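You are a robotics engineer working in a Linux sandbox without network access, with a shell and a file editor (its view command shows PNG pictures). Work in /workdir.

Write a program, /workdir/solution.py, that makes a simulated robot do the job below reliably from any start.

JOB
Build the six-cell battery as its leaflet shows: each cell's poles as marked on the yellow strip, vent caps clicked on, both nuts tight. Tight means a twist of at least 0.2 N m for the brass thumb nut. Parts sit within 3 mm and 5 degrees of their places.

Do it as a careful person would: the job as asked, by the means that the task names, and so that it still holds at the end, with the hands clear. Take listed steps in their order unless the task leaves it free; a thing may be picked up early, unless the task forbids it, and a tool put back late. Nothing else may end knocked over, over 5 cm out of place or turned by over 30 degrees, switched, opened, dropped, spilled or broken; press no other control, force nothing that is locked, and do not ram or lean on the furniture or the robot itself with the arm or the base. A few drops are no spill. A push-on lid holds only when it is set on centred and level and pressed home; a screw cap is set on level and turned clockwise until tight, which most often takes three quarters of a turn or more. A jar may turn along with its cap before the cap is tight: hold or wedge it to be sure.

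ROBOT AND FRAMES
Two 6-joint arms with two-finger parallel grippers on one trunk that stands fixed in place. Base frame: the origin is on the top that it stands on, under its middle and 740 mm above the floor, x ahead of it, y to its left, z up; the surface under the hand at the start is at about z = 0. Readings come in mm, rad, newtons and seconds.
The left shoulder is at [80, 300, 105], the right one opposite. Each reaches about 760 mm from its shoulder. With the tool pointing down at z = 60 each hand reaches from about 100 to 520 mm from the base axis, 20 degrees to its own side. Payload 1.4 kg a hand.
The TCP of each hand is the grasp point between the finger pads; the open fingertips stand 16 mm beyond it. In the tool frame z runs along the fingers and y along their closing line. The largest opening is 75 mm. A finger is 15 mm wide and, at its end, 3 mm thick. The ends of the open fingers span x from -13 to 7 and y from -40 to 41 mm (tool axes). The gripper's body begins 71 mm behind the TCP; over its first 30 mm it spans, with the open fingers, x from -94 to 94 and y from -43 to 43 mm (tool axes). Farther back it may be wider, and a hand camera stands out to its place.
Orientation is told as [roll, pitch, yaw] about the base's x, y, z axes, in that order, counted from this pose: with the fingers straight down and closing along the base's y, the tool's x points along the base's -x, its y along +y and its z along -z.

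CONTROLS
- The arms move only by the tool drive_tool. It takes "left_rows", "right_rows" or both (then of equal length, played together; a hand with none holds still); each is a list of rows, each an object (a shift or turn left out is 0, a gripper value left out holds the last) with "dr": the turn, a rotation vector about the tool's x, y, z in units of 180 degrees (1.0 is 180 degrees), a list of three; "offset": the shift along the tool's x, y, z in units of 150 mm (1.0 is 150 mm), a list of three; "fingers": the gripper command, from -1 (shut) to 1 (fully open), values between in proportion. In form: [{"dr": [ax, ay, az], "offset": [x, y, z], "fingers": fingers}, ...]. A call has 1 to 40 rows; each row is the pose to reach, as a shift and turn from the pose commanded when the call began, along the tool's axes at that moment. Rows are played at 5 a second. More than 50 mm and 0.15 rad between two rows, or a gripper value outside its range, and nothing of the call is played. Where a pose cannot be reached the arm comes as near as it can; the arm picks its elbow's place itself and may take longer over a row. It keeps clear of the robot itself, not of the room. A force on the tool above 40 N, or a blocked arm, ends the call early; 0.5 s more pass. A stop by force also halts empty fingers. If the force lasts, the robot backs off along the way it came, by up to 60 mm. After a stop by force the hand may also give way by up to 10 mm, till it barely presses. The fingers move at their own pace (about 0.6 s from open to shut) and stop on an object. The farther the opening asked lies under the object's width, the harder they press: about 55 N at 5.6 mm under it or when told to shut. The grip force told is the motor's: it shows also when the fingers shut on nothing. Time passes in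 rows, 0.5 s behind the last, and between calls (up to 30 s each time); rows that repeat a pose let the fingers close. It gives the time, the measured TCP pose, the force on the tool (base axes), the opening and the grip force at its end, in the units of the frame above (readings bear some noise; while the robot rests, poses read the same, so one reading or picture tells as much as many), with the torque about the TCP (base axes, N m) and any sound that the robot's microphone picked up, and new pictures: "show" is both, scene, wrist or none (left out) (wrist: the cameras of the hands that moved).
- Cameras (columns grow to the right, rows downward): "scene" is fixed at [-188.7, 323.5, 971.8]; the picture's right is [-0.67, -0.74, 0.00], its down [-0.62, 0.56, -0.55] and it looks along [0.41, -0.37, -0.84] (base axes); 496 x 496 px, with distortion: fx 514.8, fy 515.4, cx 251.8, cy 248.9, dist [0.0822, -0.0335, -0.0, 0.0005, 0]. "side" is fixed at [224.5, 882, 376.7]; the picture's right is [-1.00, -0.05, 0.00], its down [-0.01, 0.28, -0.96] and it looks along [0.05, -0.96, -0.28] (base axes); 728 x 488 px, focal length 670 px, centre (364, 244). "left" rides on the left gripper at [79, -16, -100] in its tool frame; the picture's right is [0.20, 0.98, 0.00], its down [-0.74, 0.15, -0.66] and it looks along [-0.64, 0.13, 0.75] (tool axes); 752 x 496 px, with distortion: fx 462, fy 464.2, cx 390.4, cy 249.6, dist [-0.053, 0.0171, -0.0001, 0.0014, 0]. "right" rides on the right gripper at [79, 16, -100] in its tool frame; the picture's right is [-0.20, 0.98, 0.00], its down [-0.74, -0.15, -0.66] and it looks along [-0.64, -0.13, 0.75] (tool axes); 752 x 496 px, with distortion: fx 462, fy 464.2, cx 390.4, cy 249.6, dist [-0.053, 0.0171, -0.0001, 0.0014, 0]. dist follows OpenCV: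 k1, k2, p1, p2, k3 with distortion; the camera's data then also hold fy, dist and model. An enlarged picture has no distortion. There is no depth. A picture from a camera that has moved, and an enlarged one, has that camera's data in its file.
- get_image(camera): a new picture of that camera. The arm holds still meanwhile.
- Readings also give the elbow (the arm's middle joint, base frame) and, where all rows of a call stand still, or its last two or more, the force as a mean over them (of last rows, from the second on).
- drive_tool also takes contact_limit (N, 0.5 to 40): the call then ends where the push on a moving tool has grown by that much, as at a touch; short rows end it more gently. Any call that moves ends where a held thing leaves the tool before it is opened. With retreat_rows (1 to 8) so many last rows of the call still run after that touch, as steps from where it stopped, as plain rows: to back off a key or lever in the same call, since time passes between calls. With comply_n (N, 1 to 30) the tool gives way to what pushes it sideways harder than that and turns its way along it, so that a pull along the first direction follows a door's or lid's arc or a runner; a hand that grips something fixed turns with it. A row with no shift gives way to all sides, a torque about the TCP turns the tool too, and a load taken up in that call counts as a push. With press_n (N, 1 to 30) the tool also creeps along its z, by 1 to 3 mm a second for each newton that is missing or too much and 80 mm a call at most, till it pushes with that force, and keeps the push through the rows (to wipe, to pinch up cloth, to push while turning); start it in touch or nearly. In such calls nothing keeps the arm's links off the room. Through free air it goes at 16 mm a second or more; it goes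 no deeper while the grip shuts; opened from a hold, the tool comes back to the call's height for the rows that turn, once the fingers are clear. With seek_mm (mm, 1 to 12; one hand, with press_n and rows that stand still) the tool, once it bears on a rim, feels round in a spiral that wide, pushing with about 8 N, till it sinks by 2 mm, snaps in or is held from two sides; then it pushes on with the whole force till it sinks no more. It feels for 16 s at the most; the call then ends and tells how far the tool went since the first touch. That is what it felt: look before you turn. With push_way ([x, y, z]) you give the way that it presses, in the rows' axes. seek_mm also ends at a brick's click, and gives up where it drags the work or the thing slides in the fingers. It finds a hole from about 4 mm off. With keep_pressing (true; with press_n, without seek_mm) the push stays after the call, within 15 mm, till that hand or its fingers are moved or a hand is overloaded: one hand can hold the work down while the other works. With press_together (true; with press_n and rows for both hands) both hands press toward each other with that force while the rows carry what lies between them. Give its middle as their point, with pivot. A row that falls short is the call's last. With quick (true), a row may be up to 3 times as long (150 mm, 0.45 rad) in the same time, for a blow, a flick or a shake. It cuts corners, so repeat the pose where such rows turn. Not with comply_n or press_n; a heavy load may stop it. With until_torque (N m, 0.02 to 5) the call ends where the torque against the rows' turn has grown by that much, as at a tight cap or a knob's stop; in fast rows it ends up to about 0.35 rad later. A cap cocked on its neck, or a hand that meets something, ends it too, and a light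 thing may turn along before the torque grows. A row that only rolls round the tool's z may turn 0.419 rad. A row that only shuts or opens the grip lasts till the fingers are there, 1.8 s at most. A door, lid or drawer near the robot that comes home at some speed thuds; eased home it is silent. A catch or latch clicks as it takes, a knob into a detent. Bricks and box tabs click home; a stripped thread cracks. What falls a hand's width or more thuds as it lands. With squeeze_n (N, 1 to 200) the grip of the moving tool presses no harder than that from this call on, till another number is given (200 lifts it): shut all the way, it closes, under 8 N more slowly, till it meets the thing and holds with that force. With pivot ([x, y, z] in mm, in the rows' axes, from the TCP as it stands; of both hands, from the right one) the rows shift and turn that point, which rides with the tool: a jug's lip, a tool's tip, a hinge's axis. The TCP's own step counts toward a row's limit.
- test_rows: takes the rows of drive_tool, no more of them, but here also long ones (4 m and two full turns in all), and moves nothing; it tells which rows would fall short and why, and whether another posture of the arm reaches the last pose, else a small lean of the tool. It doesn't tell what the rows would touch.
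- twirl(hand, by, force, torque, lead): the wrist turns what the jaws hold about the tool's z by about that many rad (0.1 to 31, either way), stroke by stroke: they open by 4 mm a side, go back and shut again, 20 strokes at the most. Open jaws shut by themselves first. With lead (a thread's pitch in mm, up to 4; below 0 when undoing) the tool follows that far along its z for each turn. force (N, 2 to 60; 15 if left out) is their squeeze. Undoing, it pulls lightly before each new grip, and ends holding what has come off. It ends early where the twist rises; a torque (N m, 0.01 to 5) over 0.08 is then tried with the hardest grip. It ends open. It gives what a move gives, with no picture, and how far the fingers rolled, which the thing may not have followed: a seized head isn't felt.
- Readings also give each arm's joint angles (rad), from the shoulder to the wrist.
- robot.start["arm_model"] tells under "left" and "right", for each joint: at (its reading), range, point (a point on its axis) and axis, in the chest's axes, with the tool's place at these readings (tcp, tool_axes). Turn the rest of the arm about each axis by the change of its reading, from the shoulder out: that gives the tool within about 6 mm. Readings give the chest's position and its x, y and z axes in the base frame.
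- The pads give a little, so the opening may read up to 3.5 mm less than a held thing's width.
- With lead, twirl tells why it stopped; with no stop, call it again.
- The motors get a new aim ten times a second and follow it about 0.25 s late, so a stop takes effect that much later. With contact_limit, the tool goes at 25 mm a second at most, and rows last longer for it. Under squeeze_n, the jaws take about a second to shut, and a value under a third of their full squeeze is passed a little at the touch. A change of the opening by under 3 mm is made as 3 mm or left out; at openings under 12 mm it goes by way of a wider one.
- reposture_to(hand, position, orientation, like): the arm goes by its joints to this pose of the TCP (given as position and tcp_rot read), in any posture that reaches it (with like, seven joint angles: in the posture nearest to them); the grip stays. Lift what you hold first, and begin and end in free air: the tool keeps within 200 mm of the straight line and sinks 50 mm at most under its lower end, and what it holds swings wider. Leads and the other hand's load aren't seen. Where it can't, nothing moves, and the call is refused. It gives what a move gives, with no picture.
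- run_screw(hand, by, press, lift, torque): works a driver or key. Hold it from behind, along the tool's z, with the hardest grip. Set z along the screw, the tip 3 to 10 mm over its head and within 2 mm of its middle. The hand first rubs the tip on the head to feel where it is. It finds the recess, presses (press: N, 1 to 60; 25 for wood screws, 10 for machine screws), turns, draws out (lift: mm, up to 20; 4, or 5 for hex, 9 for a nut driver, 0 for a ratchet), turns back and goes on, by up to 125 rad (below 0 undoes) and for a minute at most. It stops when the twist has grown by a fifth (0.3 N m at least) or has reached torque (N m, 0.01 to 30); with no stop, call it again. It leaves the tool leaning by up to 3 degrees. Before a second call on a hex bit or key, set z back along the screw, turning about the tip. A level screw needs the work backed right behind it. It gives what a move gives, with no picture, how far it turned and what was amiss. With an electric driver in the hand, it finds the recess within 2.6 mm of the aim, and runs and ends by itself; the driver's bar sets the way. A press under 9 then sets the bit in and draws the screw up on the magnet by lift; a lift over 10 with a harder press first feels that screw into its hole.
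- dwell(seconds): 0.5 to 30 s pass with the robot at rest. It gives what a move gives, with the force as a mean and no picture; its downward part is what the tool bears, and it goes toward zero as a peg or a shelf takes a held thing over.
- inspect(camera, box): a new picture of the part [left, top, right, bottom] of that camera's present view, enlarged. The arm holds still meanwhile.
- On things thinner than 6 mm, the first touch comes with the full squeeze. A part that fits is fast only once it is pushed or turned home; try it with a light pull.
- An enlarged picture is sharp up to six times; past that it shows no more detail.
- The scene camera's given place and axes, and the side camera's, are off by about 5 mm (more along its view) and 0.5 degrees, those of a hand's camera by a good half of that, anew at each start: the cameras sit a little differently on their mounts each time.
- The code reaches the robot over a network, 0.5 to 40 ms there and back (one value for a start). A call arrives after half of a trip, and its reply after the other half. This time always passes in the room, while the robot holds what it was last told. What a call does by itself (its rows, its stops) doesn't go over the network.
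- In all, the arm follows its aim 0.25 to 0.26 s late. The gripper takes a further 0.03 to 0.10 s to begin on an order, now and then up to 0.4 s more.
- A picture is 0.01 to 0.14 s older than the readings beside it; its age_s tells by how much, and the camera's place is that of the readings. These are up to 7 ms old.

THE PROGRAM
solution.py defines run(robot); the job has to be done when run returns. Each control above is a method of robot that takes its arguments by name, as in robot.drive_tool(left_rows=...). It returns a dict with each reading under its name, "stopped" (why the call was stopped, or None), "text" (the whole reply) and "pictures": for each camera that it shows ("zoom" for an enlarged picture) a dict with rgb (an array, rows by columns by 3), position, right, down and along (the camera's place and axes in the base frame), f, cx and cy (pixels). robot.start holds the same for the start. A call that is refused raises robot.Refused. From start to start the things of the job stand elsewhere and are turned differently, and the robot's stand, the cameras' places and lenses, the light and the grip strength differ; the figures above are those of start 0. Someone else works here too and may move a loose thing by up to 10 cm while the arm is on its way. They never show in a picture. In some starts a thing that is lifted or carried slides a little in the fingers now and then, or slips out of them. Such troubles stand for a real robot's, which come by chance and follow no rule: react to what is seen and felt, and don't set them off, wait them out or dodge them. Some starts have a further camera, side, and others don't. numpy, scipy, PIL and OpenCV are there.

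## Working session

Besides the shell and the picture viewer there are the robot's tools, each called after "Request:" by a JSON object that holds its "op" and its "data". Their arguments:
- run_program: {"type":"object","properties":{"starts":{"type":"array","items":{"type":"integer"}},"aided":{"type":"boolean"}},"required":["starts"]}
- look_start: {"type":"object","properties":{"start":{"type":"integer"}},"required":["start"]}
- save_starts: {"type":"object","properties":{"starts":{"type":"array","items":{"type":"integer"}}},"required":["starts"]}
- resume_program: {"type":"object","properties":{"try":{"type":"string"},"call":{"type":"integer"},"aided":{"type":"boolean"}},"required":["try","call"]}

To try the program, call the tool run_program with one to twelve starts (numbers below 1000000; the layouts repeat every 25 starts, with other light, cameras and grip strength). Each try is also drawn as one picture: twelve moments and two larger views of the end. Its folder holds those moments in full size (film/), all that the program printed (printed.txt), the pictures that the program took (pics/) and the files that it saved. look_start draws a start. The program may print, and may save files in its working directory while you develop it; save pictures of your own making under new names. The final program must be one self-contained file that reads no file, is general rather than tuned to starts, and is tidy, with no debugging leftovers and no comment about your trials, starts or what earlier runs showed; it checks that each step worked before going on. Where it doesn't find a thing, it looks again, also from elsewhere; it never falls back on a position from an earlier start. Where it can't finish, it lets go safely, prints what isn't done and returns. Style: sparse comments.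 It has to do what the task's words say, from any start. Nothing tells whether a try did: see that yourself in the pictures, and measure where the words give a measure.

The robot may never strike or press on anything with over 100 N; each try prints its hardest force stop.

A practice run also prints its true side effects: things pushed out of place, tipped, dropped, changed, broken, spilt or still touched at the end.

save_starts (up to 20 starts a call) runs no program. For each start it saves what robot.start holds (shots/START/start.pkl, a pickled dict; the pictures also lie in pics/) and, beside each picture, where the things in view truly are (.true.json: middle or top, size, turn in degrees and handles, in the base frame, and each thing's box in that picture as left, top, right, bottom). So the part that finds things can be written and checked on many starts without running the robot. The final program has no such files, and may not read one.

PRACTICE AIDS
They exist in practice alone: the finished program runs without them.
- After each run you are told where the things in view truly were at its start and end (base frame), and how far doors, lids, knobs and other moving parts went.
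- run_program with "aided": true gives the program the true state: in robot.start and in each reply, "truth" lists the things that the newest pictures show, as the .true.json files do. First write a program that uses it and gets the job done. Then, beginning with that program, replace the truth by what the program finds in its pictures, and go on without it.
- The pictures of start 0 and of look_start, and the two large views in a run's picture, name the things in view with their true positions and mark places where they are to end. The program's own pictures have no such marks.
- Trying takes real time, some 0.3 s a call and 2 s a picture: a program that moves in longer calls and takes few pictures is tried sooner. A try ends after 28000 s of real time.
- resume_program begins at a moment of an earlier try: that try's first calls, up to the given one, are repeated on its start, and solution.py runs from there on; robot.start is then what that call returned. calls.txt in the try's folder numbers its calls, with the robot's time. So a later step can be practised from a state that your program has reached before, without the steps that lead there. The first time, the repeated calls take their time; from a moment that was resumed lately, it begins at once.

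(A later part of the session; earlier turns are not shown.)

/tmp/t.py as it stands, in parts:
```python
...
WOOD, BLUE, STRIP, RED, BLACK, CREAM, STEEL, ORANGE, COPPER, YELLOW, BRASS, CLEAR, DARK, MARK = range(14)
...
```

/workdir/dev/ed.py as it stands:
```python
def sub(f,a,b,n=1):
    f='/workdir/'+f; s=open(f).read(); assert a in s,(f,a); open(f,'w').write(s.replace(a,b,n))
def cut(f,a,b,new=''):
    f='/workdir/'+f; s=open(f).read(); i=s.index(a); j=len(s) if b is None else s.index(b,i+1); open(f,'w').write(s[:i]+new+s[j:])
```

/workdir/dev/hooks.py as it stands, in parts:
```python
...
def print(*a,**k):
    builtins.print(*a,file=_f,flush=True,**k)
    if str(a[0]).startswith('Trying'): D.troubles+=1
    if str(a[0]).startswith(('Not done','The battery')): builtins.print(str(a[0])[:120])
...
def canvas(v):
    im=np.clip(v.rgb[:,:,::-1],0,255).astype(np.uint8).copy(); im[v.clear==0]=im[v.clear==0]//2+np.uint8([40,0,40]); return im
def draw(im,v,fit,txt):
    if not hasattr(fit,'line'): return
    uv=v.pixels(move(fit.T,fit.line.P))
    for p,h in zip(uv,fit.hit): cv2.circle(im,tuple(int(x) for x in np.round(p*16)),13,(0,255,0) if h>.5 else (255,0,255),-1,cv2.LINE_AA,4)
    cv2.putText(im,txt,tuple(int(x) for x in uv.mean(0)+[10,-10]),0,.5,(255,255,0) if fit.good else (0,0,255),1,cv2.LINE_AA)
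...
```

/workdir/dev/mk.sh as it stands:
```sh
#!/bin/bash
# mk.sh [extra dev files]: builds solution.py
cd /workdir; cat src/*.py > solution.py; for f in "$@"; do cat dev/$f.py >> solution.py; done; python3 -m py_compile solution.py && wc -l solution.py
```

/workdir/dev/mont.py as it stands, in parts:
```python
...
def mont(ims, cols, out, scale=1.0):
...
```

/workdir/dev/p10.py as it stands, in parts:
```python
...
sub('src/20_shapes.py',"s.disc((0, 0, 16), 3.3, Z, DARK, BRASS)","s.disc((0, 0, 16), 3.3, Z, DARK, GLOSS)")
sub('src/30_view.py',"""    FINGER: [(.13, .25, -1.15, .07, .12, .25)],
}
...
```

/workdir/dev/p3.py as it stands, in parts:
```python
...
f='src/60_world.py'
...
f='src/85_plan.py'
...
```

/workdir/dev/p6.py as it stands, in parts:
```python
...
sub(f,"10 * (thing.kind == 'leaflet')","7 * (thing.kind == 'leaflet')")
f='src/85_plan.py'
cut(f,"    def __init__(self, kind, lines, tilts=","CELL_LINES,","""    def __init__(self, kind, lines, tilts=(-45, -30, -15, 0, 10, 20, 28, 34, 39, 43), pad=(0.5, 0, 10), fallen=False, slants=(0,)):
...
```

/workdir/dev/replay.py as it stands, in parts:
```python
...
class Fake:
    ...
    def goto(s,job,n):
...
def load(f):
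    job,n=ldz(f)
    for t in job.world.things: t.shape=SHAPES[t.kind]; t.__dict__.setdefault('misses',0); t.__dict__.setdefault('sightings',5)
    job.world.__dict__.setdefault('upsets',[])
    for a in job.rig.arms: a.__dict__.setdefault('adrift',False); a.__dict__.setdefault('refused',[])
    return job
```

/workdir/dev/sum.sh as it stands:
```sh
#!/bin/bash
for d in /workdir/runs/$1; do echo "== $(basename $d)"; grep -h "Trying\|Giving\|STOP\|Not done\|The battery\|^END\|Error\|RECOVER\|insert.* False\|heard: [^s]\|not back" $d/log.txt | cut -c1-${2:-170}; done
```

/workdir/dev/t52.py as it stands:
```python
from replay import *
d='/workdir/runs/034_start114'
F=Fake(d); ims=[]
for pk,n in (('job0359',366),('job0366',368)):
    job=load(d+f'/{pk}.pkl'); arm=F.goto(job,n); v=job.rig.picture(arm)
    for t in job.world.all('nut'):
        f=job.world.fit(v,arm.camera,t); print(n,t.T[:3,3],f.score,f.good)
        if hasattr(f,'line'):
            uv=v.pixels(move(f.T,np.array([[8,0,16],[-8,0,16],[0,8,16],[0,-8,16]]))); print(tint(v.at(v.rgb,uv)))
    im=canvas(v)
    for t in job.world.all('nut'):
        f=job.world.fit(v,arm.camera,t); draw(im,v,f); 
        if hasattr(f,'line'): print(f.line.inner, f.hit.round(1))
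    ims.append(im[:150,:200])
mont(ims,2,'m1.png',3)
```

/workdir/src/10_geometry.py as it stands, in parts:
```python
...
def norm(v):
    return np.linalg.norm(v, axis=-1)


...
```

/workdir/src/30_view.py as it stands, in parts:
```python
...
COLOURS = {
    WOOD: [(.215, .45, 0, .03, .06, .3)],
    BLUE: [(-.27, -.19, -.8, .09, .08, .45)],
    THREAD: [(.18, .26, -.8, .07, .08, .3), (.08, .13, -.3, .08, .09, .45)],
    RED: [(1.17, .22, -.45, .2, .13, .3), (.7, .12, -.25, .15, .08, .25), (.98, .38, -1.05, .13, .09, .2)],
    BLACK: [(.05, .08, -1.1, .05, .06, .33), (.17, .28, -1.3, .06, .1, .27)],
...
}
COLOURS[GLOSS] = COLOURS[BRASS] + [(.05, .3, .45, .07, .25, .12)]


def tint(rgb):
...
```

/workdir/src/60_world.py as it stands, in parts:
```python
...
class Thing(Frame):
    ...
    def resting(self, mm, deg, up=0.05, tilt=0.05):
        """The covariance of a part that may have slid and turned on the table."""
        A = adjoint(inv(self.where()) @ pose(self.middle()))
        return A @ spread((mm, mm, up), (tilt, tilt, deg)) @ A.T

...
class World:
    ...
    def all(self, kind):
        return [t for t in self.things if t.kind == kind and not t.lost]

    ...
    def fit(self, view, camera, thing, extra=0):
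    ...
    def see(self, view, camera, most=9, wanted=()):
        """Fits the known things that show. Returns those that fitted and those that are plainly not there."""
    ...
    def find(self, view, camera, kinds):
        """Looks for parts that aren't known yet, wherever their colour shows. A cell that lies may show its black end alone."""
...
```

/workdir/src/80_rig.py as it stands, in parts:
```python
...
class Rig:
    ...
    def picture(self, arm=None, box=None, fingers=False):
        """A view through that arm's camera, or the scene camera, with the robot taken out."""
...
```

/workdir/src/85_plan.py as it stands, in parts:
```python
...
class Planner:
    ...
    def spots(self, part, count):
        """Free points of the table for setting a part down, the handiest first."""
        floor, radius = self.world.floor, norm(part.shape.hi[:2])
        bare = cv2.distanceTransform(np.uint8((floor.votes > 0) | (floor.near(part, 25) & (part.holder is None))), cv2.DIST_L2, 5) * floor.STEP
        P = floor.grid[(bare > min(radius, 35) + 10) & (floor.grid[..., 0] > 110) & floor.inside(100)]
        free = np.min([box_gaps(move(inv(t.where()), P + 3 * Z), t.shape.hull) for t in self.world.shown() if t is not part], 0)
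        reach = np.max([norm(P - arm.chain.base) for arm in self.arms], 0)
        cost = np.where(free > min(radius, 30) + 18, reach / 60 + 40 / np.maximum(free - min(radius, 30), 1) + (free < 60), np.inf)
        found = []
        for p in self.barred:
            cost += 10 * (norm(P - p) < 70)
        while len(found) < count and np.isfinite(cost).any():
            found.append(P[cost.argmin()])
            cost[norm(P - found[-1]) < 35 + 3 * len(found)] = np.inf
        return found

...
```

View /workdir/dev/m1.png

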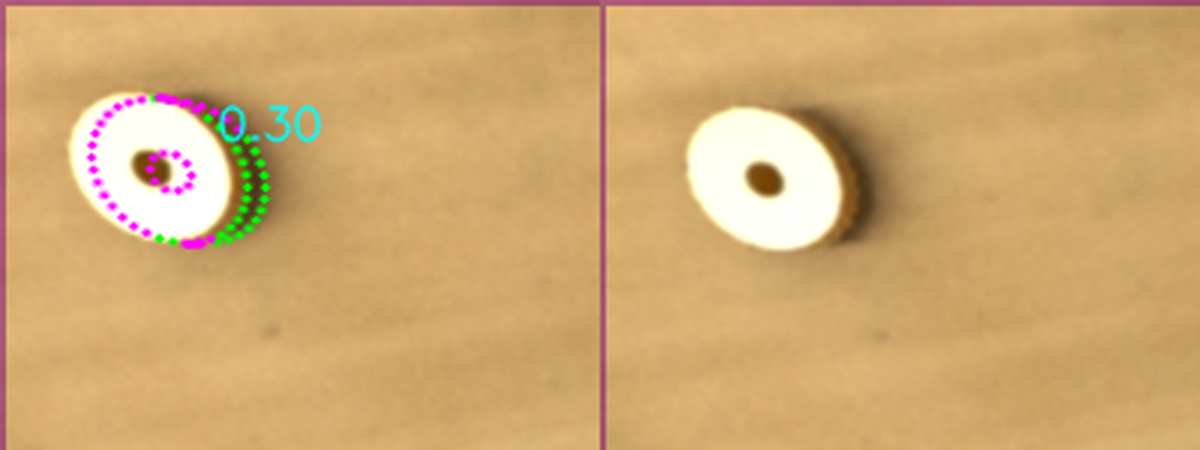

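```bash
cd /workdir/dev && python3 - <<'E'
from ed import *
sub('src/30_view.py',"""}
COLOURS[GLOSS] = COLOURS[BRASS] + [(.05, .3, .45, .07, .25, .12)]
""","""    GLOSS: [(.24, .95, .1, .06, .2, .25), (.05, .3, .45, .07, .25, .12), (.35, 1.1, -.8, .08, .22, .4), (.48, 1.45, -.65, .05, .18, .28)],
}
""")
E
export OMP_NUM_THREADS=1; python3 t52.py | grep -v "^ \|^\["; cat > t53.py <<'E'
from replay import *
# nut fits over a whole run: old scores against new
import re
for d in sys.argv[1:]:
    F=Fake(d); pk=sorted(glob.glob(d+'/job*.pkl')); out=[]
    L=[l for l in open(d+'/log.txt') if l.startswith('   look') and ' W ' in l and 'nut' in l]
    for l in L[::4]:
        n=int(l.split()[1]); p=[f for f in pk if int(f[-8:-4])<n]
        if not p or n-int(p[-1][-8:-4])>14: continue
        job=load(p[-1]); arm=F.goto(job,n); v=job.rig.picture(arm); good,_=job.world.see(v,arm.camera,10)
        print(n,re.findall(r'nut.(\d+)',l),[round(100*t.fit.score) for t in good if t.kind=='nut'],end=' | ')
    print()
E
python3 t53.py ../runs/034_start108 ../runs/034_start111
```

```text
366 [ 234.86 -217.09   -0.01] 0 False
366 [ 261.38 -293.59   -0.02] 0.3180464823796209 False
368 [ 234.88 -217.07   -0.01] 0 False
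46 ['84'] [86] | 133 ['76'] [78] | 591 ['72', '77'] [77] | 619 ['75'] [] | 639 ['90'] [90] | 739 ['86'] [85] | 861 ['93'] [94] | 940 ['87'] [88] | 
99 ['82'] [80] | 422 ['100'] [] | 574 ['77'] [] | 602 ['74'] [] | 633 ['75'] [73] | 734 ['77'] [76] | 
```

```bash
cd /workdir/dev && cat > t52.py <<'E'
from replay import *
d='/workdir/runs/034_start114'
F=Fake(d); ims=[]
for pk,n in (('job0359',366),('job0359',368)):
    job=load(d+f'/{pk}.pkl'); arm=F.goto(job,n); v=job.rig.picture(arm)
    t=job.world.all('nut')[1]
    good,gone=job.world.see(v,arm.camera); print([(x.kind,round(x.fit.score,2)) for x in good],[x.kind for x in gone],t.T[:3,3])
    f=job.world.fit(v,arm.camera,t,t.resting(7,8)); print(f.score,f.shift,f.share)
    im=canvas(v); draw(im,v,f); ims.append(im[:150,:200])
    job.world.things.remove(t); print([(x.kind,x.T[:3,3],x.fit.score) for x in job.world.find(v,arm.camera,['nut'])])
mont(ims,2,'m1.png',3)
E
export OMP_NUM_THREADS=1; python3 t52.py
```

```text
[('cap', np.float64(0.71)), ('link', np.float64(0.75)), ('nut', np.float64(0.68))] [] [ 261.45 -293.63   -0.02]
0.675726527117889 [ 0.06 -0.17  0.96  0.   -0.    0.01] 0.8152173913043478
[('nut', array([ 261.59, -293.91,    0.  ]), np.float64(0.6728966836595986))]
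[('nut', np.float64(0.71)), ('cap', np.float64(0.68)), ('link', np.float64(0.74))] [] [ 261.42 -293.63   -0.02]
0.7089561443046026 [-0.2  -0.33  1.14  0.   -0.    0.  ] 0.8152173913043478
[('nut', array([ 261.28, -294.03,    0.  ]), np.float64(0.7155927978954932))]
```

```bash
cd /workdir/dev && python3 - <<'E'
from ed import *
sub('src/85_plan.py',"        found = []\n        for p in self.barred:","        found, cost = [], cost + np.maximum(220 - norm(P), 0) / 25\n        for p in self.barred:")
E
export OMP_NUM_THREADS=1; (timeout 560 python3 t40.py 0 1 2 3 5 6 10 12 13 > o1.txt 2>&1 &) ; timeout 560 python3 t40.py 14 15 16 17 18 19 20 21 22 23 24 > o2.txt 2>&1; cat o1.txt o2.txt | cut -c1-200
```

```text
== 0 missing {'cap': 3, 'nut': 2} floor [-999. -564.] [774. 484.] carrier [(array([319., -90.]), 93)]
  6.0s cost 9.2 right cell [129. 196.] -> a free spot [210.   0.] w 52.0 tilt 45 spare 8.0  
  stroke right 170  stroke left 160
== 1 missing {'cap': 3, 'nut': 2} floor [-999. -684.] [754. 440.] carrier [(array([ 345., -173.]), -90)]
  stroke right 155  stroke right 170
== 2 missing {'cap': 3, 'nut': 2} floor [-999. -754.] [764. 440.] carrier [(array([ 360., -240.]), -83)]
  stroke right 165  stroke right 170
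== 3 missing {'cap': 3, 'nut': 2} floor [-999. -534.] [754. 494.] carrier [(array([351., -31.]), -93)]
  stroke left 165  stroke right 170
== 5 missing {'leaflet': 1, 'link': 1, 'cap': 2, 'nut': 2} floor [-999. -440.] [744. 494.] carrier [(array([370., -11.]), 91)]
  stroke right 165  stroke left 165
== 6 missing {'cap': 3, 'nut': 2} floor [-999. -764.] [744. 440.] carrier [(array([ 358., -267.]), -91)]
  stroke right 165  stroke right 170
== 10 missing {'cap': 3, 'nut': 2} floor [-999. -504.] [764. 604.] carrier [(array([345., -23.]), -90)]
  stroke left 165  stroke right 170
== 12 missing {'cap': 3, 'nut': 2} floor [-999. -504.] [694. 704.] carrier [(array([284., -33.]), -92)]
  3.1s cost 9.3 left cell [196. 225.] -> a free spot [140.  20.] w 32.0 tilt 0 spare 8.0  
  9.2s cost 15.3 right cap [ -10. -291.] -> vent cap 1 [288.  72.] w 17.5 tilt -30 spare 6.0 askew  margins 5 8
  25.9s cost 9.3 right link [214. -79.] -> a free spot [180. 100.] w 24.0 tilt 39 spare 8.0  
  stroke left 170  stroke right 170
== 13 missing {'cap': 3, 'nut': 2} floor [-999. -634.] [754. 474.] carrier [(array([ 308., -144.]), -92)]
  6.4s cost 6.2 right cap [ 634. -442.] -> vent cap 1 [312. -39.] w 19.0 tilt 43 spare 6.0 askew 
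  stroke left 155  stroke right 170
== 14 missing {'cap': 3, 'nut': 2} floor [-999. -564.] [744. 534.] carrier [(array([346., -60.]), -102)]
  6.2s cost 4.7 right cap [ 130. -338.] -> vent cap 1 [368.  43.] w 17.5 tilt -30 spare 6.0 askew 
  stroke left 155  stroke right 170
== 15 missing {'cap': 3, 'nut': 2} floor [-999. -464.] [764. 644.] carrier [(array([351.,  91.]), -93)]
  stroke left 170  stroke right 155
== 16 missing {'cap': 3, 'nut': 2} floor [-999. -564.] [764. 544.] carrier [(array([360.,  13.]), 84)]
  stroke right 165  stroke left 165
== 17 missing {'cap': 3, 'nut': 2} floor [-999. -664.] [754. 440.] carrier [(array([250., -32.]), -177)]
  0.7s cost 2.7 right cell [ 125. -177.] -> cell 2 [313. -29.] w 33.125 tilt 15 spare 6.0 askew 
  stroke right 140  stroke right 170
== 18 missing {'cap': 3, 'nut': 2} floor [-999. -454.] [744. 694.] carrier [(array([355.,  95.]), 89)]
  6.9s cost 9.0 right link [ 169. -303.] -> a free spot [210.  70.] w 24.0 tilt -15 spare 8.0  
  stroke right 155  stroke left 170
== 19 missing {'cap': 3, 'nut': 2} floor [-999. -440.] [764. 544.] carrier [(array([344.,   4.]), -96)]
  stroke left 170  stroke right 170
== 20 missing {'cap': 3, 'nut': 2} floor [-999. -564.] [744. 574.] carrier [(array([ 340., -102.]), -87)]
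  1.1s cost 17.1 right link [  90. -450.] -> link 2-3 [320. -61.] w 14.0 tilt 20 spare 4.0  
  stroke left 155  stroke right 170
== 21 missing {'cap': 3, 'nut': 2} floor [-999. -644.] [764. 464.] carrier [(array([ 367., -143.]), -94)]
  stroke left 145  stroke right 170
== 22 missing {'cap': 3, 'nut': 2} floor [-999. -654.] [754. 440.] carrier [(array([ 357., -206.]), -97)]
  4.7s cost 10.0 right link [ 123. -418.] -> a free spot [220. -40.] w 14.0 tilt -30 spare 8.0  
  stroke right 155  stroke right 170
== 23 missing {'cap': 3, 'nut': 2} floor [-999. -664.] [774. 494.] carrier [(array([ 336., -168.]), -83)]
  11.2s cost 10.1 right link [ 174. -292.] -> a free spot [220.  20.] w 24.0 tilt -30 spare 8.0  
  stroke right 155  stroke right 170
== 24 missing {'cap': 3, 'nut': 2} floor [-999. -644.] [754. 504.] carrier [(array([ 320., -213.]), -91)]
  0.5s cost 7.1 right link [ 211. -361.] -> link 4-5 [ 302. -255.] w 14.0 tilt 0 spare 8.0   margins 8 18
  5.8s cost 10.6 right link [ 317. -600.] -> a free spot [210.  80.] w 24.0 tilt 43 spare 8.0  
  stroke right 160  stroke right 170
```

```bash
cd /workdir && cp -r src bak/src_f && dev/mk.sh hooks r_job
```

```text
2602 solution.py
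```

Request:
{"op": "run_program", "data": {"starts": [137,138,139,135,117,127]}}

```text
start 137: the program ran to its end; ended at 659 s after 415 calls; force stops 0; side effects: none; picture: runs/036_start137/film.png
truly, at the start (base frame, mm): blue cell carrier middle [284.0, -33.0, 72.0], turned -92.0 degrees; wet cell middle [231.0, 322.0, 53.0], turned 85.0 degrees; wet cell middle [182.0, 1.0, 53.0], turned -10.0 degrees; wet cell middle [355.0, 392.0, 53.0], turned 165.0 degrees; wet cell middle [442.0, 200.0, 53.0], turned 2.0 degrees; wet cell middle [267.0, 252.0, 53.0], turned -179.0 degrees; cell link middle [279.0, -306.0, 12.0], turned -145.0 degrees; cell link middle [214.0, -79.0, 12.0], turned -86.0 degrees; cell link middle [63.0, -142.0, 12.0], turned 85.0 degrees; cell link middle [196.0, -387.0, 12.0], turned -140.0 degrees; cell link middle [122.0, -101.0, 12.0], turned -81.0 degrees; clear cover middle [424.0, -22.0, 20.0], turned -87.0 degrees; vent cap middle [204.0, -189.0, 8.0], turned -55.0 degrees; vent cap middle [160.0, -145.0, 8.0], turned -13.0 degrees; vent cap middle [-10.0, -291.0, 8.0], turned 13.0 degrees; vent cap middle [226.0, -227.0, 8.0], turned 159.0 degrees
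truly, at the end (base frame, mm): blue cell carrier middle [284.0, -33.0, 72.0], turned -92.0 degrees; wet cell middle [283.0, -54.0, 61.0], turned 88.0 degrees; wet cell middle [281.0, -96.0, 61.0], turned -92.0 degrees; wet cell middle [280.0, -138.0, 61.0], turned 88.0 degrees; wet cell middle [286.0, 30.0, 61.0], turned 88.0 degrees; wet cell middle [288.0, 72.0, 61.0], turned -92.0 degrees; wet cell middle [285.0, -12.0, 61.0], turned -92.0 degrees; cell link middle [279.0, -306.0, 12.0], turned -145.0 degrees; cell link middle [214.0, -79.0, 12.0], turned -86.0 degrees; cell link middle [63.0, -142.0, 12.0], turned 85.0 degrees; cell link middle [196.0, -387.0, 12.0], turned -140.0 degrees; cell link middle [122.0, -101.0, 12.0], turned -81.0 degrees; clear cover middle [424.0, -22.0, 20.0], turned -87.0 degrees; vent cap middle [288.0, 72.0, 106.0], turned -108.0 degrees; vent cap middle [283.0, -54.0, 106.0], turned -137.0 degrees; vent cap middle [-10.0, -291.0, 8.0], turned 13.0 degrees
SystemError('too long')

start 138: the program ran to its end; ended at 841 s after 524 calls; force stops 0; side effects: none; picture: runs/036_start138/film.png
truly, at the start (base frame, mm): blue cell carrier middle [308.0, -144.0, 72.0], turned -92.0 degrees; wet cell middle [233.0, 122.0, 53.0], turned 38.0 degrees; wet cell middle [59.0, 138.0, 53.0], turned -104.0 degrees; wet cell middle [95.0, -75.0, 53.0], turned -118.0 degrees; wet cell middle [237.0, 53.0, 53.0], turned 76.0 degrees; wet cell middle [407.0, 144.0, 53.0], turned 68.0 degrees; wet cell middle [497.0, 198.0, 53.0], turned 63.0 degrees; cell link middle [152.0, -476.0, 12.0], turned 110.0 degrees; cell link middle [455.0, -438.0, 12.0], turned -87.0 degrees; cell link middle [460.0, -543.0,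 12.0], turned 26.0 degrees; cell link middle [229.0, -411.0, 12.0], turned 7.0 degrees; cell link middle [91.0, -174.0, 12.0], turned 29.0 degrees; clear cover middle [484.0, -188.0, 20.0], turned -91.0 degrees; vent cap middle [380.0, -284.0, 8.0], turned 31.0 degrees; vent cap middle [428.0, -253.0, 8.0], turned 139.0 degrees; vent cap middle [634.0, -442.0, 8.0], turned -174.0 degrees
truly, at the end (base frame, mm): blue cell carrier middle [308.0, -144.0, 72.0], turned -92.0 degrees; wet cell middle [311.0, -38.0, 61.0], turned -92.0 degrees; wet cell middle [305.0, -248.0, 61.0], turned 89.0 degrees; wet cell middle [309.0, -122.0, 61.0], turned -92.0 degrees; wet cell middle [306.0, -206.0, 61.0], turned -92.0 degrees; wet cell middle [310.0, -81.0, 61.0], turned 88.0 degrees; wet cell middle [307.0, -165.0, 61.0], turned 88.0 degrees; cell link middle [152.0, -476.0, 12.0], turned 110.0 degrees; cell link middle [455.0, -438.0, 12.0], turned -87.0 degrees; cell link middle [460.0, -543.0, 12.0], turned 26.0 degrees; cell link middle [229.0, -411.0, 12.0], turned 7.0 degrees; cell link middle [91.0, -174.0, 12.0], turned 29.0 degrees; clear cover middle [484.0, -188.0, 20.0], turned -91.0 degrees; vent cap middle [134.0, -303.0, 8.0], turned 27.0 degrees; vent cap middle [306.0, -206.0, 106.0], turned -1.0 degrees; vent cap middle [310.0, -81.0, 106.0], turned 75.0 degrees
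SystemError('too long')

start 139: the program ran to its end; ended at 858 s after 477 calls; force stops 0; side effects: none; picture: runs/036_start139/film.png
truly, at the start (base frame, mm): blue cell carrier middle [346.0, -60.0, 72.0], turned -102.0 degrees; wet cell middle [227.0, -18.0, 53.0], turned 169.0 degrees; wet cell middle [140.0, -9.0, 53.0], turned 123.0 degrees; wet cell middle [436.0, 256.0, 53.0], turned 150.0 degrees; wet cell middle [571.0, 250.0, 53.0], turned -34.0 degrees; wet cell middle [77.0, 99.0, 53.0], turned 123.0 degrees; cell link middle [79.0, -115.0, 12.0], turned -47.0 degrees; cell link middle [470.0, -421.0, 12.0], turned -12.0 degrees; cell link middle [385.0, -279.0, 12.0], turned -148.0 degrees; cell link middle [542.0, -388.0, 12.0], turned 57.0 degrees; cell link middle [165.0, -439.0, 12.0], turned -130.0 degrees; clear cover middle [479.0, -47.0, 20.0], turned -90.0 degrees; vent cap middle [187.0, -157.0, 8.0], turned 141.0 degrees; vent cap middle [462.0, -324.0, 8.0], turned -24.0 degrees; vent cap middle [130.0, -338.0, 8.0], turned -160.0 degrees; vent cap middle [272.0, -361.0, 8.0], turned 167.0 degrees
truly, at the end (base frame, mm): blue cell carrier middle [346.0, -60.0, 72.0], turned -102.0 degrees; wet cell middle [332.0, -122.0, 61.0], turned -103.0 degrees; wet cell middle [323.0, -163.0, 61.0], turned 78.0 degrees; wet cell middle [359.0, 1.0, 61.0], turned 78.0 degrees; wet cell middle [368.0, 42.0, 61.0], turned -102.0 degrees; wet cell middle [350.0, -39.0, 61.0], turned -102.0 degrees; wet cell middle [341.0, -81.0, 61.0], turned 77.0 degrees; cell link middle [79.0, -115.0, 12.0], turned -47.0 degrees; cell link middle [470.0, -421.0, 12.0], turned -12.0 degrees; cell link middle [385.0, -279.0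, 12.0], turned -148.0 degrees; cell link middle [542.0, -388.0, 12.0], turned 57.0 degrees; cell link middle [165.0, -439.0, 12.0], turned -130.0 degrees; clear cover middle [479.0, -47.0, 20.0], turned -90.0 degrees; vent cap middle [350.0, -39.0, 106.0], turned -170.0 degrees; vent cap middle [341.0, -81.0, 106.0], turned 42.0 degrees; vent cap middle [130.0, -338.0, 8.0], turned -160.0 degrees
SystemError('too long')

start 135: the program ran to its end; ended at 2058 s after 1121 calls; force stops 0; side effects: none; picture: runs/036_start135/film.png
truly, at the start (base frame, mm): blue cell carrier middle [345.0, -23.0, 72.0], turned -90.0 degrees; wet cell middle [41.0, 137.0, 53.0], turned -130.0 degrees; wet cell middle [160.0, -16.0, 53.0], turned -58.0 degrees; wet cell middle [239.0, 5.0, 53.0], turned -126.0 degrees; wet cell middle [544.0, 210.0, 53.0], turned -135.0 degrees; wet cell middle [300.0, 334.0, 53.0], turned 84.0 degrees; wet cell middle [399.0, 397.0, 53.0], turned -142.0 degrees; cell link middle [400.0, -389.0, 12.0], turned 54.0 degrees; cell link middle [245.0, -302.0, 12.0], turned -168.0 degrees; cell link middle [339.0, -221.0, 12.0], turned 143.0 degrees; cell link middle [586.0, -357.0, 12.0], turned -59.0 degrees; cell link middle [403.0, -298.0, 12.0], turned -178.0 degrees; clear cover middle [434.0, -28.0, 20.0], turned -90.0 degrees; vent cap middle [394.0, -226.0, 8.0], turned 100.0 degrees; vent cap middle [172.0, -413.0, 8.0], turned -127.0 degrees; vent cap middle [349.0, -362.0, 8.0], turned 148.0 degrees
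truly, at the end (base frame, mm): blue cell carrier middle [345.0, -23.0, 72.0], turned -90.0 degrees; wet cell middle [345.0, 82.0, 61.0], turned -90.0 degrees; wet cell middle [345.0, -86.0, 60.0], turned -90.0 degrees; wet cell middle [345.0, -2.0, 60.0], turned -90.0 degrees; wet cell middle [345.0, -128.0, 60.0], turned 90.0 degrees; wet cell middle [345.0, -44.0, 60.0], turned 90.0 degrees; wet cell middle [345.0, 40.0, 61.0], turned 90.0 degrees; cell link middle [327.0, -64.0, 112.0], turned -90.0 degrees; cell link middle [326.0, 19.0, 113.0], turned -90.0 degrees; cell link middle [361.0, -23.0, 112.0], turned -90.0 degrees; cell link middle [363.0, 61.0, 112.0], turned 90.0 degrees; cell link middle [363.0, -107.0, 112.0], turned -90.0 degrees; clear cover middle [345.0, -21.0, 144.0], turned -90.0 degrees; vent cap middle [345.0, -86.0, 106.0], turned 76.0 degrees; vent cap middle [345.0, 82.0, 106.0], turned -7.0 degrees; vent cap middle [345.0, -44.0, 106.0], turned 178.0 degrees
The battery is built.

start 117: the program ran to its end; ended at 1140 s after 303 calls; force stops 0; side effects: none; picture: runs/036_start117/film.png
truly, at the start (base frame, mm): blue cell carrier middle [250.0, -32.0, 72.0], turned -177.0 degrees; wet cell middle [125.0, -177.0, 53.0], turned -89.0 degrees; wet cell middle [339.0, 181.0, 53.0], turned -64.0 degrees; wet cell middle [268.0, 88.0, 53.0], turned -21.0 degrees; wet cell middle [52.0, 94.0, 53.0], turned -26.0 degrees; wet cell middle [302.0, -227.0, 53.0], turned 174.0 degrees; wet cell middle [481.0, 163.0, 53.0], turned 77.0 degrees; cell link middle [132.0, -561.0, 12.0], turned -174.0 degrees; cell link middle [420.0, -445.0, 12.0], turned -108.0 degrees; cell link middle [330.0, -129.0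, 12.0], turned -106.0 degrees; cell link middle [307.0, -459.0, 12.0], turned -162.0 degrees; cell link middle [206.0, -247.0, 12.0], turned -78.0 degrees; clear cover middle [468.0, -43.0, 20.0], turned 90.0 degrees; vent cap middle [466.0, -482.0, 8.0], turned -56.0 degrees; vent cap middle [396.0, -324.0, 8.0], turned 43.0 degrees; vent cap middle [422.0, -536.0, 8.0], turned -67.0 degrees
truly, at the end (base frame, mm): blue cell carrier middle [250.0, -32.0, 72.0], turned -177.0 degrees; wet cell middle [355.0, -26.0, 61.0], turned -176.0 degrees; wet cell middle [187.0, -36.0, 61.0], turned -177.0 degrees; wet cell middle [145.0, -38.0, 61.0], turned 3.0 degrees; wet cell middle [52.0, 94.0, 53.0], turned -26.0 degrees; wet cell middle [271.0, -31.0, 61.0], turned -177.0 degrees; wet cell middle [229.0, -33.0, 61.0], turned 3.0 degrees; cell link middle [132.0, -561.0, 12.0], turned -174.0 degrees; cell link middle [420.0, -445.0, 12.0], turned -108.0 degrees; cell link middle [307.0, -459.0, 12.0], turned -162.0 degrees; cell link middle [206.0, -247.0, 12.0], turned -78.0 degrees; clear cover middle [468.0, -43.0, 20.0], turned 90.0 degrees; vent cap middle [466.0, -482.0, 8.0], turned -56.0 degrees; vent cap middle [396.0, -324.0, 8.0], turned 43.0 degrees; vent cap middle [52.0, -442.0, 8.0], turned -82.0 degrees; vent cap middle [130.0, -237.0, 8.0], turned 53.0 degrees
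SystemError('too long')

start 127: the program ran to its end; ended at 1509 s after 916 calls; force stops 0; side effects: none; picture: runs/036_start127/film.png
truly, at the start (base frame, mm): blue cell carrier middle [360.0, -240.0, 72.0], turned -83.0 degrees; wet cell middle [203.0, -324.0, 53.0], turned -33.0 degrees; wet cell middle [135.0, -112.0, 53.0], turned 86.0 degrees; wet cell middle [244.0, -77.0, 53.0], turned -51.0 degrees; wet cell middle [230.0, -197.0, 53.0], turned -165.0 degrees; wet cell middle [335.0, -4.0, 53.0], turned -137.0 degrees; wet cell middle [466.0, 6.0, 53.0], turned -15.0 degrees; cell link middle [478.0, -563.0, 12.0], turned -143.0 degrees; cell link middle [388.0, -549.0, 12.0], turned 124.0 degrees; cell link middle [292.0, -461.0, 12.0], turned 16.0 degrees; cell link middle [318.0, -585.0, 12.0], turned -162.0 degrees; cell link middle [497.0, -448.0, 12.0], turned 60.0 degrees; clear cover middle [478.0, -210.0, 20.0], turned -95.0 degrees; vent cap middle [620.0, -596.0, 8.0], turned 145.0 degrees; vent cap middle [447.0, -448.0, 8.0], turned 53.0 degrees; vent cap middle [184.0, -600.0, 8.0], turned -162.0 degrees
truly, at the end (base frame, mm): blue cell carrier middle [360.0, -240.0, 72.0], turned -83.0 degrees; wet cell middle [363.0, -261.0, 60.0], turned 97.0 degrees; wet cell middle [352.0, -178.0, 60.0], turned 97.0 degrees; wet cell middle [369.0, -303.0, 60.0], turned -83.0 degrees; wet cell middle [357.0, -219.0, 60.0], turned -82.0 degrees; wet cell middle [347.0, -136.0, 61.0], turned -83.0 degrees; wet cell middle [374.0, -344.0, 60.0], turned 97.0 degrees; cell link middle [348.0, -284.0, 112.0], turned 97.0 degrees; cell link middle [367.0, -155.0, 112.0], turned -83.0 degrees; cell link middle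 [388.0, -322.0, 112.0], turned -83.0 degrees; cell link middle [377.0, -238.0, 112.0], turned -82.0 degrees; cell link middle [337.0, -200.0, 112.0], turned 97.0 degrees; clear cover middle [362.0, -242.0, 144.0], turned -83.0 degrees; vent cap middle [363.0, -261.0, 106.0], turned -178.0 degrees; vent cap middle [374.0, -344.0, 106.0], turned 61.0 degrees; vent cap middle [369.0, -303.0, 106.0], turned -159.0 degrees
The battery is built.
```

```bash
cd /workdir; dev/sum.sh '036*' 170
```

```text
== 036_start117
Trying again: the left arm fell short of its aim
RECOVER 24 72.9 [('left', array([224., 238., 479.]), 40.0)]
Trying again: no cell can be brought to its place
RECOVER 268 1072.4 [('left', array([116.,  74., 180.]), 39.7)]
Trying again: no cell can be brought to its place
RECOVER 272 1082.0 [('left', array([147.,  81., 213.]), 39.7)]
Trying again: no cell can be brought to its place
RECOVER 276 1088.2 [('left', array([192., 137., 181.]), 39.7)]
Trying again: no cell can be brought to its place
RECOVER 280 1096.1 [('left', array([ 61.,  80., 207.]), 39.7)]
Trying again: no cell can be brought to its place
RECOVER 284 1101.7 [('left', array([238.,  29., 195.]), 39.7)]
Trying again: no cell can be brought to its place
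RECOVER 289 1115.8 [('right', array([147.,   2., 198.]), 39.7)]
Trying again: no cell can be brought to its place
RECOVER 293 1123.1 [('right', array([ 57., -72., 212.]), 39.7)]
Trying again: no cell can be brought to its place
RECOVER 297 1128.2 [('right', array([134.,  10., 249.]), 39.7)]
Trying again: no cell can be brought to its place
RECOVER 301 1137.8 [('right', array([ 50., -56., 218.]), 39.7)]
    if D.n>D.most or D.troubles>D.patience: raise SystemError('too long')
SystemError: too long
END 303 1139.8 real 1645
== 036_start127
The battery is built.
END 916 1509.4 real 2395
== 036_start135
Trying again: the cell was not seen well
RECOVER 88 158.7 [('left', array([ 62., 146., 138.]), 74.1)]
   STOP 186 stopped in row 6 (right hand): the held thing left the tool; the commanded pose is now the measured one
Trying again: the right arm was stopped: stopped in row 6 (right hand): the held thing left the tool; the commanded pose is now the measured one
RECOVER 186 327.5 [('right', array([176.,   1., 197.]), 0.0)]
   STOP 222 stopped in row 11 (left hand): the held thing left the tool; the commanded pose is now the measured one
   SOUND 222 heard: thud
Trying again: the left arm was stopped: stopped in row 11 (left hand): the held thing left the tool; the commanded pose is now the measured one
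RECOVER 222 434.5 [('left', array([146., -17., 224.]), 0.0)]
   STOP 248 stopped in row 14 (left hand): the held thing left the tool; the commanded pose is now the measured one
Trying again: the left arm was stopped: stopped in row 14 (left hand): the held thing left the tool; the commanded pose is now the measured one
RECOVER 248 490.7 [('left', array([180.,  -3., 114.]), 0.0)]
Trying again: the left arm fell short of its aim
RECOVER 301 647.5 [('left', array([ 87., -49.,  67.]), 73.6)]
Trying again: the left arm fell short of its aim
RECOVER 337 712.1 [('left', array([ 89., -49.,  22.]), 73.6)]
The battery is built.
END 1121 2058.5 real 2985
== 036_start137
Trying again: the cell is not under the hand
RECOVER 35 73.0 [('right', array([189., -15., 125.]), 53.9)]
Trying again: the cell is not under the hand
RECOVER 158 254.6 [('right', array([192., -13., 128.]), 74.1)]
Trying again: the cap is not under the hand
RECOVER 235 381.6 [('right', array([ 457., -308.,   40.]), 37.8)]
  insert 277-283 0.3s vent cap 2 False off [0.59 4.7  1.35 0.  ] rel [ 0.35 -0.47  4.7 ] F [-0.5  0.   5.8] q [ 1.    0.28  1.53  0.97 -0.21 -0.43]
Trying again: no cap can be brought to its place
RECOVER 388 599.0 [('right', array([-115., -249.,  182.]), 40.3)]
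Trying again: no cap can be brought to its place
RECOVER 393 616.2 [('left', array([   4., -134.,  177.]), 39.7)]
Trying again: no cap can be brought to its place
RECOVER 397 624.3 [('left', array([  -9., -223.,  294.]), 39.7)]
Trying again: no cap can be brought to its place
RECOVER 401 632.0 [('left', array([ 94., -18., 202.]), 39.7)]
Trying again: no cap can be brought to its place
RECOVER 405 642.3 [('left', array([149., -63., 180.]), 39.7)]
Trying again: no cap can be brought to its place
RECOVER 409 650.2 [('left', array([ 176., -122.,  235.]), 39.7)]
Trying again: no cap can be brought to its place
RECOVER 413 657.7 [('left', array([ 98.,   5., 226.]), 39.7)]
    if D.n>D.most or D.troubles>D.patience: raise SystemError('too long')
SystemError: too long
END 415 659.4 real 919
== 036_start138
Trying again: the cell does not lie as it did
RECOVER 38 82.6 [('right', array([  85., -118.,  170.]), 73.9)]
  insert 294-302 0.4s vent cap 2 False off [1.57 4.79 1.97 0.  ] rel [-1.44  0.58  4.8 ] F [-0.4  0.4  5.7] q [ 0.77  0.16  1.63  1.13 -0.25 -0.71]
Trying again: the cap does not lie as it did
RECOVER 377 615.4 [('right', array([ 253., -333.,   83.]), 38.4)]
Trying again: the fingers did not get round the cap
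RECOVER 391 636.1 [('right', array([ 146., -300.,   25.]), 38.2)]
Trying again: the fingers did not get round the cap
RECOVER 405 663.0 [('right', array([ 638., -443.,   24.]), 41.2)]
Trying again: the fingers did not get round the cap
RECOVER 419 689.9 [('right', array([ 145., -300.,   25.]), 38.4)]
Trying again: the fingers did not get round the cap
RECOVER 433 715.8 [('right', array([ 637., -443.,   24.]), 41.2)]
Trying again: the fingers did not get round the cap
RECOVER 480 783.9 [('right', array([ 146., -300.,   25.]), 39.5)]
Trying again: the fingers did not get round the cap
RECOVER 493 800.2 [('right', array([ 148., -301.,   25.]), 39.5)]
Trying again: the fingers did not get round the cap
RECOVER 509 821.2 [('right', array([ 145., -300.,   25.]), 39.5)]
Trying again: the fingers did not get round the cap
RECOVER 522 838.0 [('right', array([ 147., -301.,   25.]), 39.5)]
    if D.n>D.most or D.troubles>D.patience: raise SystemError('too long')
SystemError: too long
END 524 840.5 real 1154
== 036_start139
Trying again: the place of cell 5 is not where it was
RECOVER 65 279.3 [('right', array([ 341., -117.,  141.]), 51.8)]
Trying again: the fingers did not get round the cap
RECOVER 366 717.3 [('right', array([ 143., -346.,   27.]), 41.4)]
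Trying again: the fingers did not get round the cap
RECOVER 381 736.1 [('right', array([ 141., -344.,   26.]), 41.4)]
Trying again: the fingers did not get round the cap
RECOVER 395 753.7 [('right', array([ 142., -345.,   26.]), 41.4)]
Trying again: the fingers did not get round the cap
RECOVER 408 770.7 [('right', array([ 144., -346.,   26.]), 41.1)]
Trying again: the fingers did not get round the cap
RECOVER 422 788.0 [('right', array([ 141., -344.,   26.]), 41.4)]
Trying again: the fingers did not get round the cap
RECOVER 435 804.9 [('right', array([ 144., -347.,   26.]), 41.1)]
Trying again: the fingers did not get round the cap
RECOVER 448 821.2 [('right', array([ 143., -347.,   26.]), 41.1)]
Trying again: the fingers did not get round the cap
RECOVER 461 839.0 [('right', array([ 144., -346.,   25.]), 41.1)]
Trying again: the fingers did not get round the cap
RECOVER 475 856.3 [('right', array([ 142., -345.,   26.]), 41.1)]
    if D.n>D.most or D.troubles>D.patience: raise SystemError('too long')
SystemError: too long
END 477 857.9 real 1222
```

```bash
cd /workdir && grep -n "" runs/036_start139/log.txt | awk -F: '$0~/ADVANCE 35[0-9]/{p=1} p{print; if(++n>32) exit}' | cut -c1-220; cat dev/t20.py; python3 dev/t20.py 036_start139 356 367 | cut -c1-250
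```

```text
277:ADVANCE 355 t=699 cpu=235 done 11 things 22
278:  choose 355-355 0.5s none
279:  choose 355-355 0.4s none
280:  choose 355-355 0.9s cost 11.2 right cap at [ 140. -344.] -> ['vent cap 2']
281:   look 357 W lin=71 nut=78 nut=84 cel!0 cap=72 cap=45
282:   look 359 W nut=75 cap=73
283:   settle 359 0 [ 1.9  0.4  0.4  0.1  0.  -0.1] -> [ 1.9  0.4  0.4  0.1  0.  -0.1] True
284:   settle 360 6 [ 2.7 -1.3 -6.5 -0.5 -1.  -0.2] -> [ 2.8 -1.4 -7.2 -0.5 -1.7 -2. ] False
285:Trying again: the fingers did not get round the cap
286:RECOVER 366 717.3 [('right', array([ 143., -346.,   27.]), 41.4)]
287:   look 368 W lin=69 nut=75 cap=77 nut!14 nut!0
288:ADVANCE 368 t=719 cpu=240 done 11 things 22
289:  choose 368-368 0.6s none
290:  choose 368-368 0.6s none
291:  choose 368-368 1.1s cost 9.8 right cap at [ 140. -343.] -> ['vent cap 2']
292:   look 370 W lin=69 cel!0 nut=86 cap=70 nut=91 cap=69 nut!9 nut!4 nut!12
293:   look 372 W nut=85 cap=72
294:   settle 372 2 [ 4.3 -2.6  1.9 -0.1 -0.3 -1.1] -> [ 0.8  0.5  0.5 -0.6 -1.3 -0.2] True
295:   settle 375 6 [ 4.8 -3.  -6.6 -1.1 -1.5  0. ] -> [ 4.9 -3.2 -6.9 -1.1 -2.3 -2.6] False
296:Trying again: the fingers did not get round the cap
297:RECOVER 381 736.1 [('right', array([ 141., -344.,   26.]), 41.4)]
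298:   look 383 W lin=73 nut=71 cap=73 nut!12 nut!4
299:ADVANCE 383 t=738 cpu=245 done 11 things 22
300:  choose 383-383 0.5s none
301:  choose 383-383 0.5s none
302:  choose 383-383 0.9s cost 9.4 right cap at [ 140. -343.] -> ['vent cap 2']
303:   look 385 W lin=68 cel!0 nut=90 cap=67 nut=95 cap=51 nut!11 nut!4 nut!12
304:   look 387 W nut=83 cap=74
305:   settle 387 1 [ 3.1 -2.3  2.5 -0.2 -0.2 -0.6] -> [-0.8  0.4 -0.3  0.1  0.1 -0.1] True
306:   settle 389 6 [ 4.3 -2.2 -6.3 -0.6 -1.1 -0.1] -> [ 3.4 -2.7 -6.5 -1.5 -2.7 -1.4] False
307:Trying again: the fingers did not get round the cap
308:RECOVER 395 753.7 [('right', array([ 142., -345.,   26.]), 41.4)]
309:   look 397 W nut=79 cap=74 nut!15
from lib import *
L=ld(sys.argv[1]+'/log.pkl'); lo,hi=int(sys.argv[2]),int(sys.argv[3])
for d in L:
    if lo<=d['n']<=hi: print(d['n'],'%.0f'%d['t'],d['arm'][0],d['rows'],'q',d['q'].round(3),'cmd-q',((d['C'][-1]-d['q'])*1000).round(),'F',d['F'],'w',d['w'])Traceback (most recent call last):
  File "/workdir/dev/t20.py", line 2, in <module>
    L=ld(sys.argv[1]+'/log.pkl'); lo,hi=int(sys.argv[2]),int(sys.argv[3])
  File "/workdir/dev/lib.py", line 8, in ld
    def ld(f): return pickle.load(open(f,'rb'))
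                                  ~~~~^^^^^^^^
FileNotFoundError: [Errno 2] No such file or directory: '036_start139/log.pkl'
```

```bash
cd /workdir && grep "settle\|choose\|Trying" runs/036_start138/log.txt | tail -42 | cut -c1-220; sed -n 358,368p runs/036_start139/calls.txt | cut -c1-260
```

```text
  choose 407-407 1.0s none
  choose 407-407 1.3s cost 6.2 right cap at [ 142. -299.] -> ['vent cap 1', 'vent cap 6']
   settle 411 1 [ 2.  -0.1  3.6  0.  -0.2 -0. ] -> [-1.3 -0.5  0.6  0.1 -0.  -0.4] True
   settle 413 6 [ 4.5 -0.7 -4.3 -0.2 -1.4  0.1] -> [ 3.8 -0.7 -4.4 -0.8 -2.2 -0.1] False
Trying again: the fingers did not get round the cap
  choose 421-421 1.0s none
  choose 421-421 1.0s none
  choose 421-421 1.6s cost 6.2 right cap at [ 643. -440.] -> ['vent cap 1', 'vent cap 6']
   settle 425 1 [-1.2  1.1 -6.   0.4  1.3 -0. ] -> [-0.9  1.1 -3.   0.2  1.   0.2] True
   settle 427 6 [-0.1 -1.7 -5.5 -0.2  0.1 -0.2] -> [-0.8 -0.8 -5.2 -0.2  0.6  2.8] False
Trying again: the fingers did not get round the cap
  choose 435-435 0.7s none
  choose 435-435 0.8s none
  choose 435-435 1.1s cost 8.1 right cap at [ 643. -441.] -> ['vent cap 1', 'vent cap 6']
   settle 439 4 [-1.  -1.2 -4.2  0.5  0.5 -0.8] -> [-0.3 -0.   6.1  0.4 -0.3  0.1] True
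   settle 444 3 [-1.5  1.5 -2.   0.   0.8 -0. ] -> [-1.1  0.1 -1.3  0.   0.8 -0.4] True
   settle 454 4 [ 1.9 -4.5 -3.6 -0.  -0.8 -0.1] -> [-0.2 -0.3 -0.5  0.2 -0.7  4.7] True
   settle 459 0 [-0.3  0.3 -0.4  0.  -0.7  4.8] -> [-0.3  0.3 -0.4  0.  -0.7  4.8] True
  choose 469-469 0.4s none
  choose 469-469 0.4s none
  choose 469-469 1.1s cost 9.0 right cap at [ 142. -300.] -> ['vent cap 6']
   settle 473 0 [ 1.6 -0.8  2.3  0.4  0.5 -0.1] -> [ 1.6 -0.8  2.3  0.4  0.5 -0.1] True
   settle 474 6 [ 3.1 -0.5 -4.  -0.3 -0.9 -0.1] -> [ 2.3 -0.4 -4.4 -0.6 -1.9 -0.1] False
Trying again: the fingers did not get round the cap
  choose 482-482 0.3s none
  choose 482-482 0.3s none
  choose 482-482 0.9s cost 9.9 right cap at [ 142. -300.] -> ['vent cap 6']
   settle 486 0 [-0.7 -0.2  2.8  0.2  0.7  0.3] -> [-0.7 -0.2  2.8  0.2  0.7  0.3] True
   settle 487 6 [ 1.1  0.  -3.9 -0.2 -0.6  0.1] -> [ 0.5 -0.  -4.1 -0.4 -0.8  0.9] False
Trying again: the fingers did not get round the cap
  choose 495-495 0.6s none
  choose 495-495 0.6s none
  choose 495-495 1.5s cost 11.4 right cap at [ 143. -300.] -> ['vent cap 6']
   settle 500 2 [ 2.5 -1.2  0.8  0.  -0.3 -0.1] -> [ 0.6 -0.8  0.4 -0.2 -0.  -0.3] True
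   settle 503 6 [ 4.4 -0.7 -3.9 -0.3 -1.2 -0. ] -> [ 3.7 -0.7 -4.2 -0.4 -1.7 -0. ] False
Trying again: the fingers did not get round the cap
  choose 511-511 0.5s none
  choose 511-511 0.5s none
  choose 511-511 1.3s cost 13.2 right cap at [ 143. -300.] -> ['vent cap 6']
   settle 515 0 [ 1.2 -1.3  0.4 -0.1  0.  -0.1] -> [ 1.2 -1.3  0.4 -0.1  0.  -0.1] True
   settle 516 6 [ 2.6 -0.3 -3.8 -0.2 -0.9 -0.2] -> [ 1.7 -0.6 -3.9 -0.7 -1.9 -0.2] False
Trying again: the fingers did not get round the cap
358 710.1 s drive_tool
359 710.1 s get_image
360 711.6 s drive_tool
361 712.6 s drive_tool
362 713.5 s drive_tool
363 714.5 s drive_tool
364 715.4 s drive_tool
365 716.3 s drive_tool
366 717.3 s drive_tool
367 718.9 s drive_tool
368 718.9 s get_image
```

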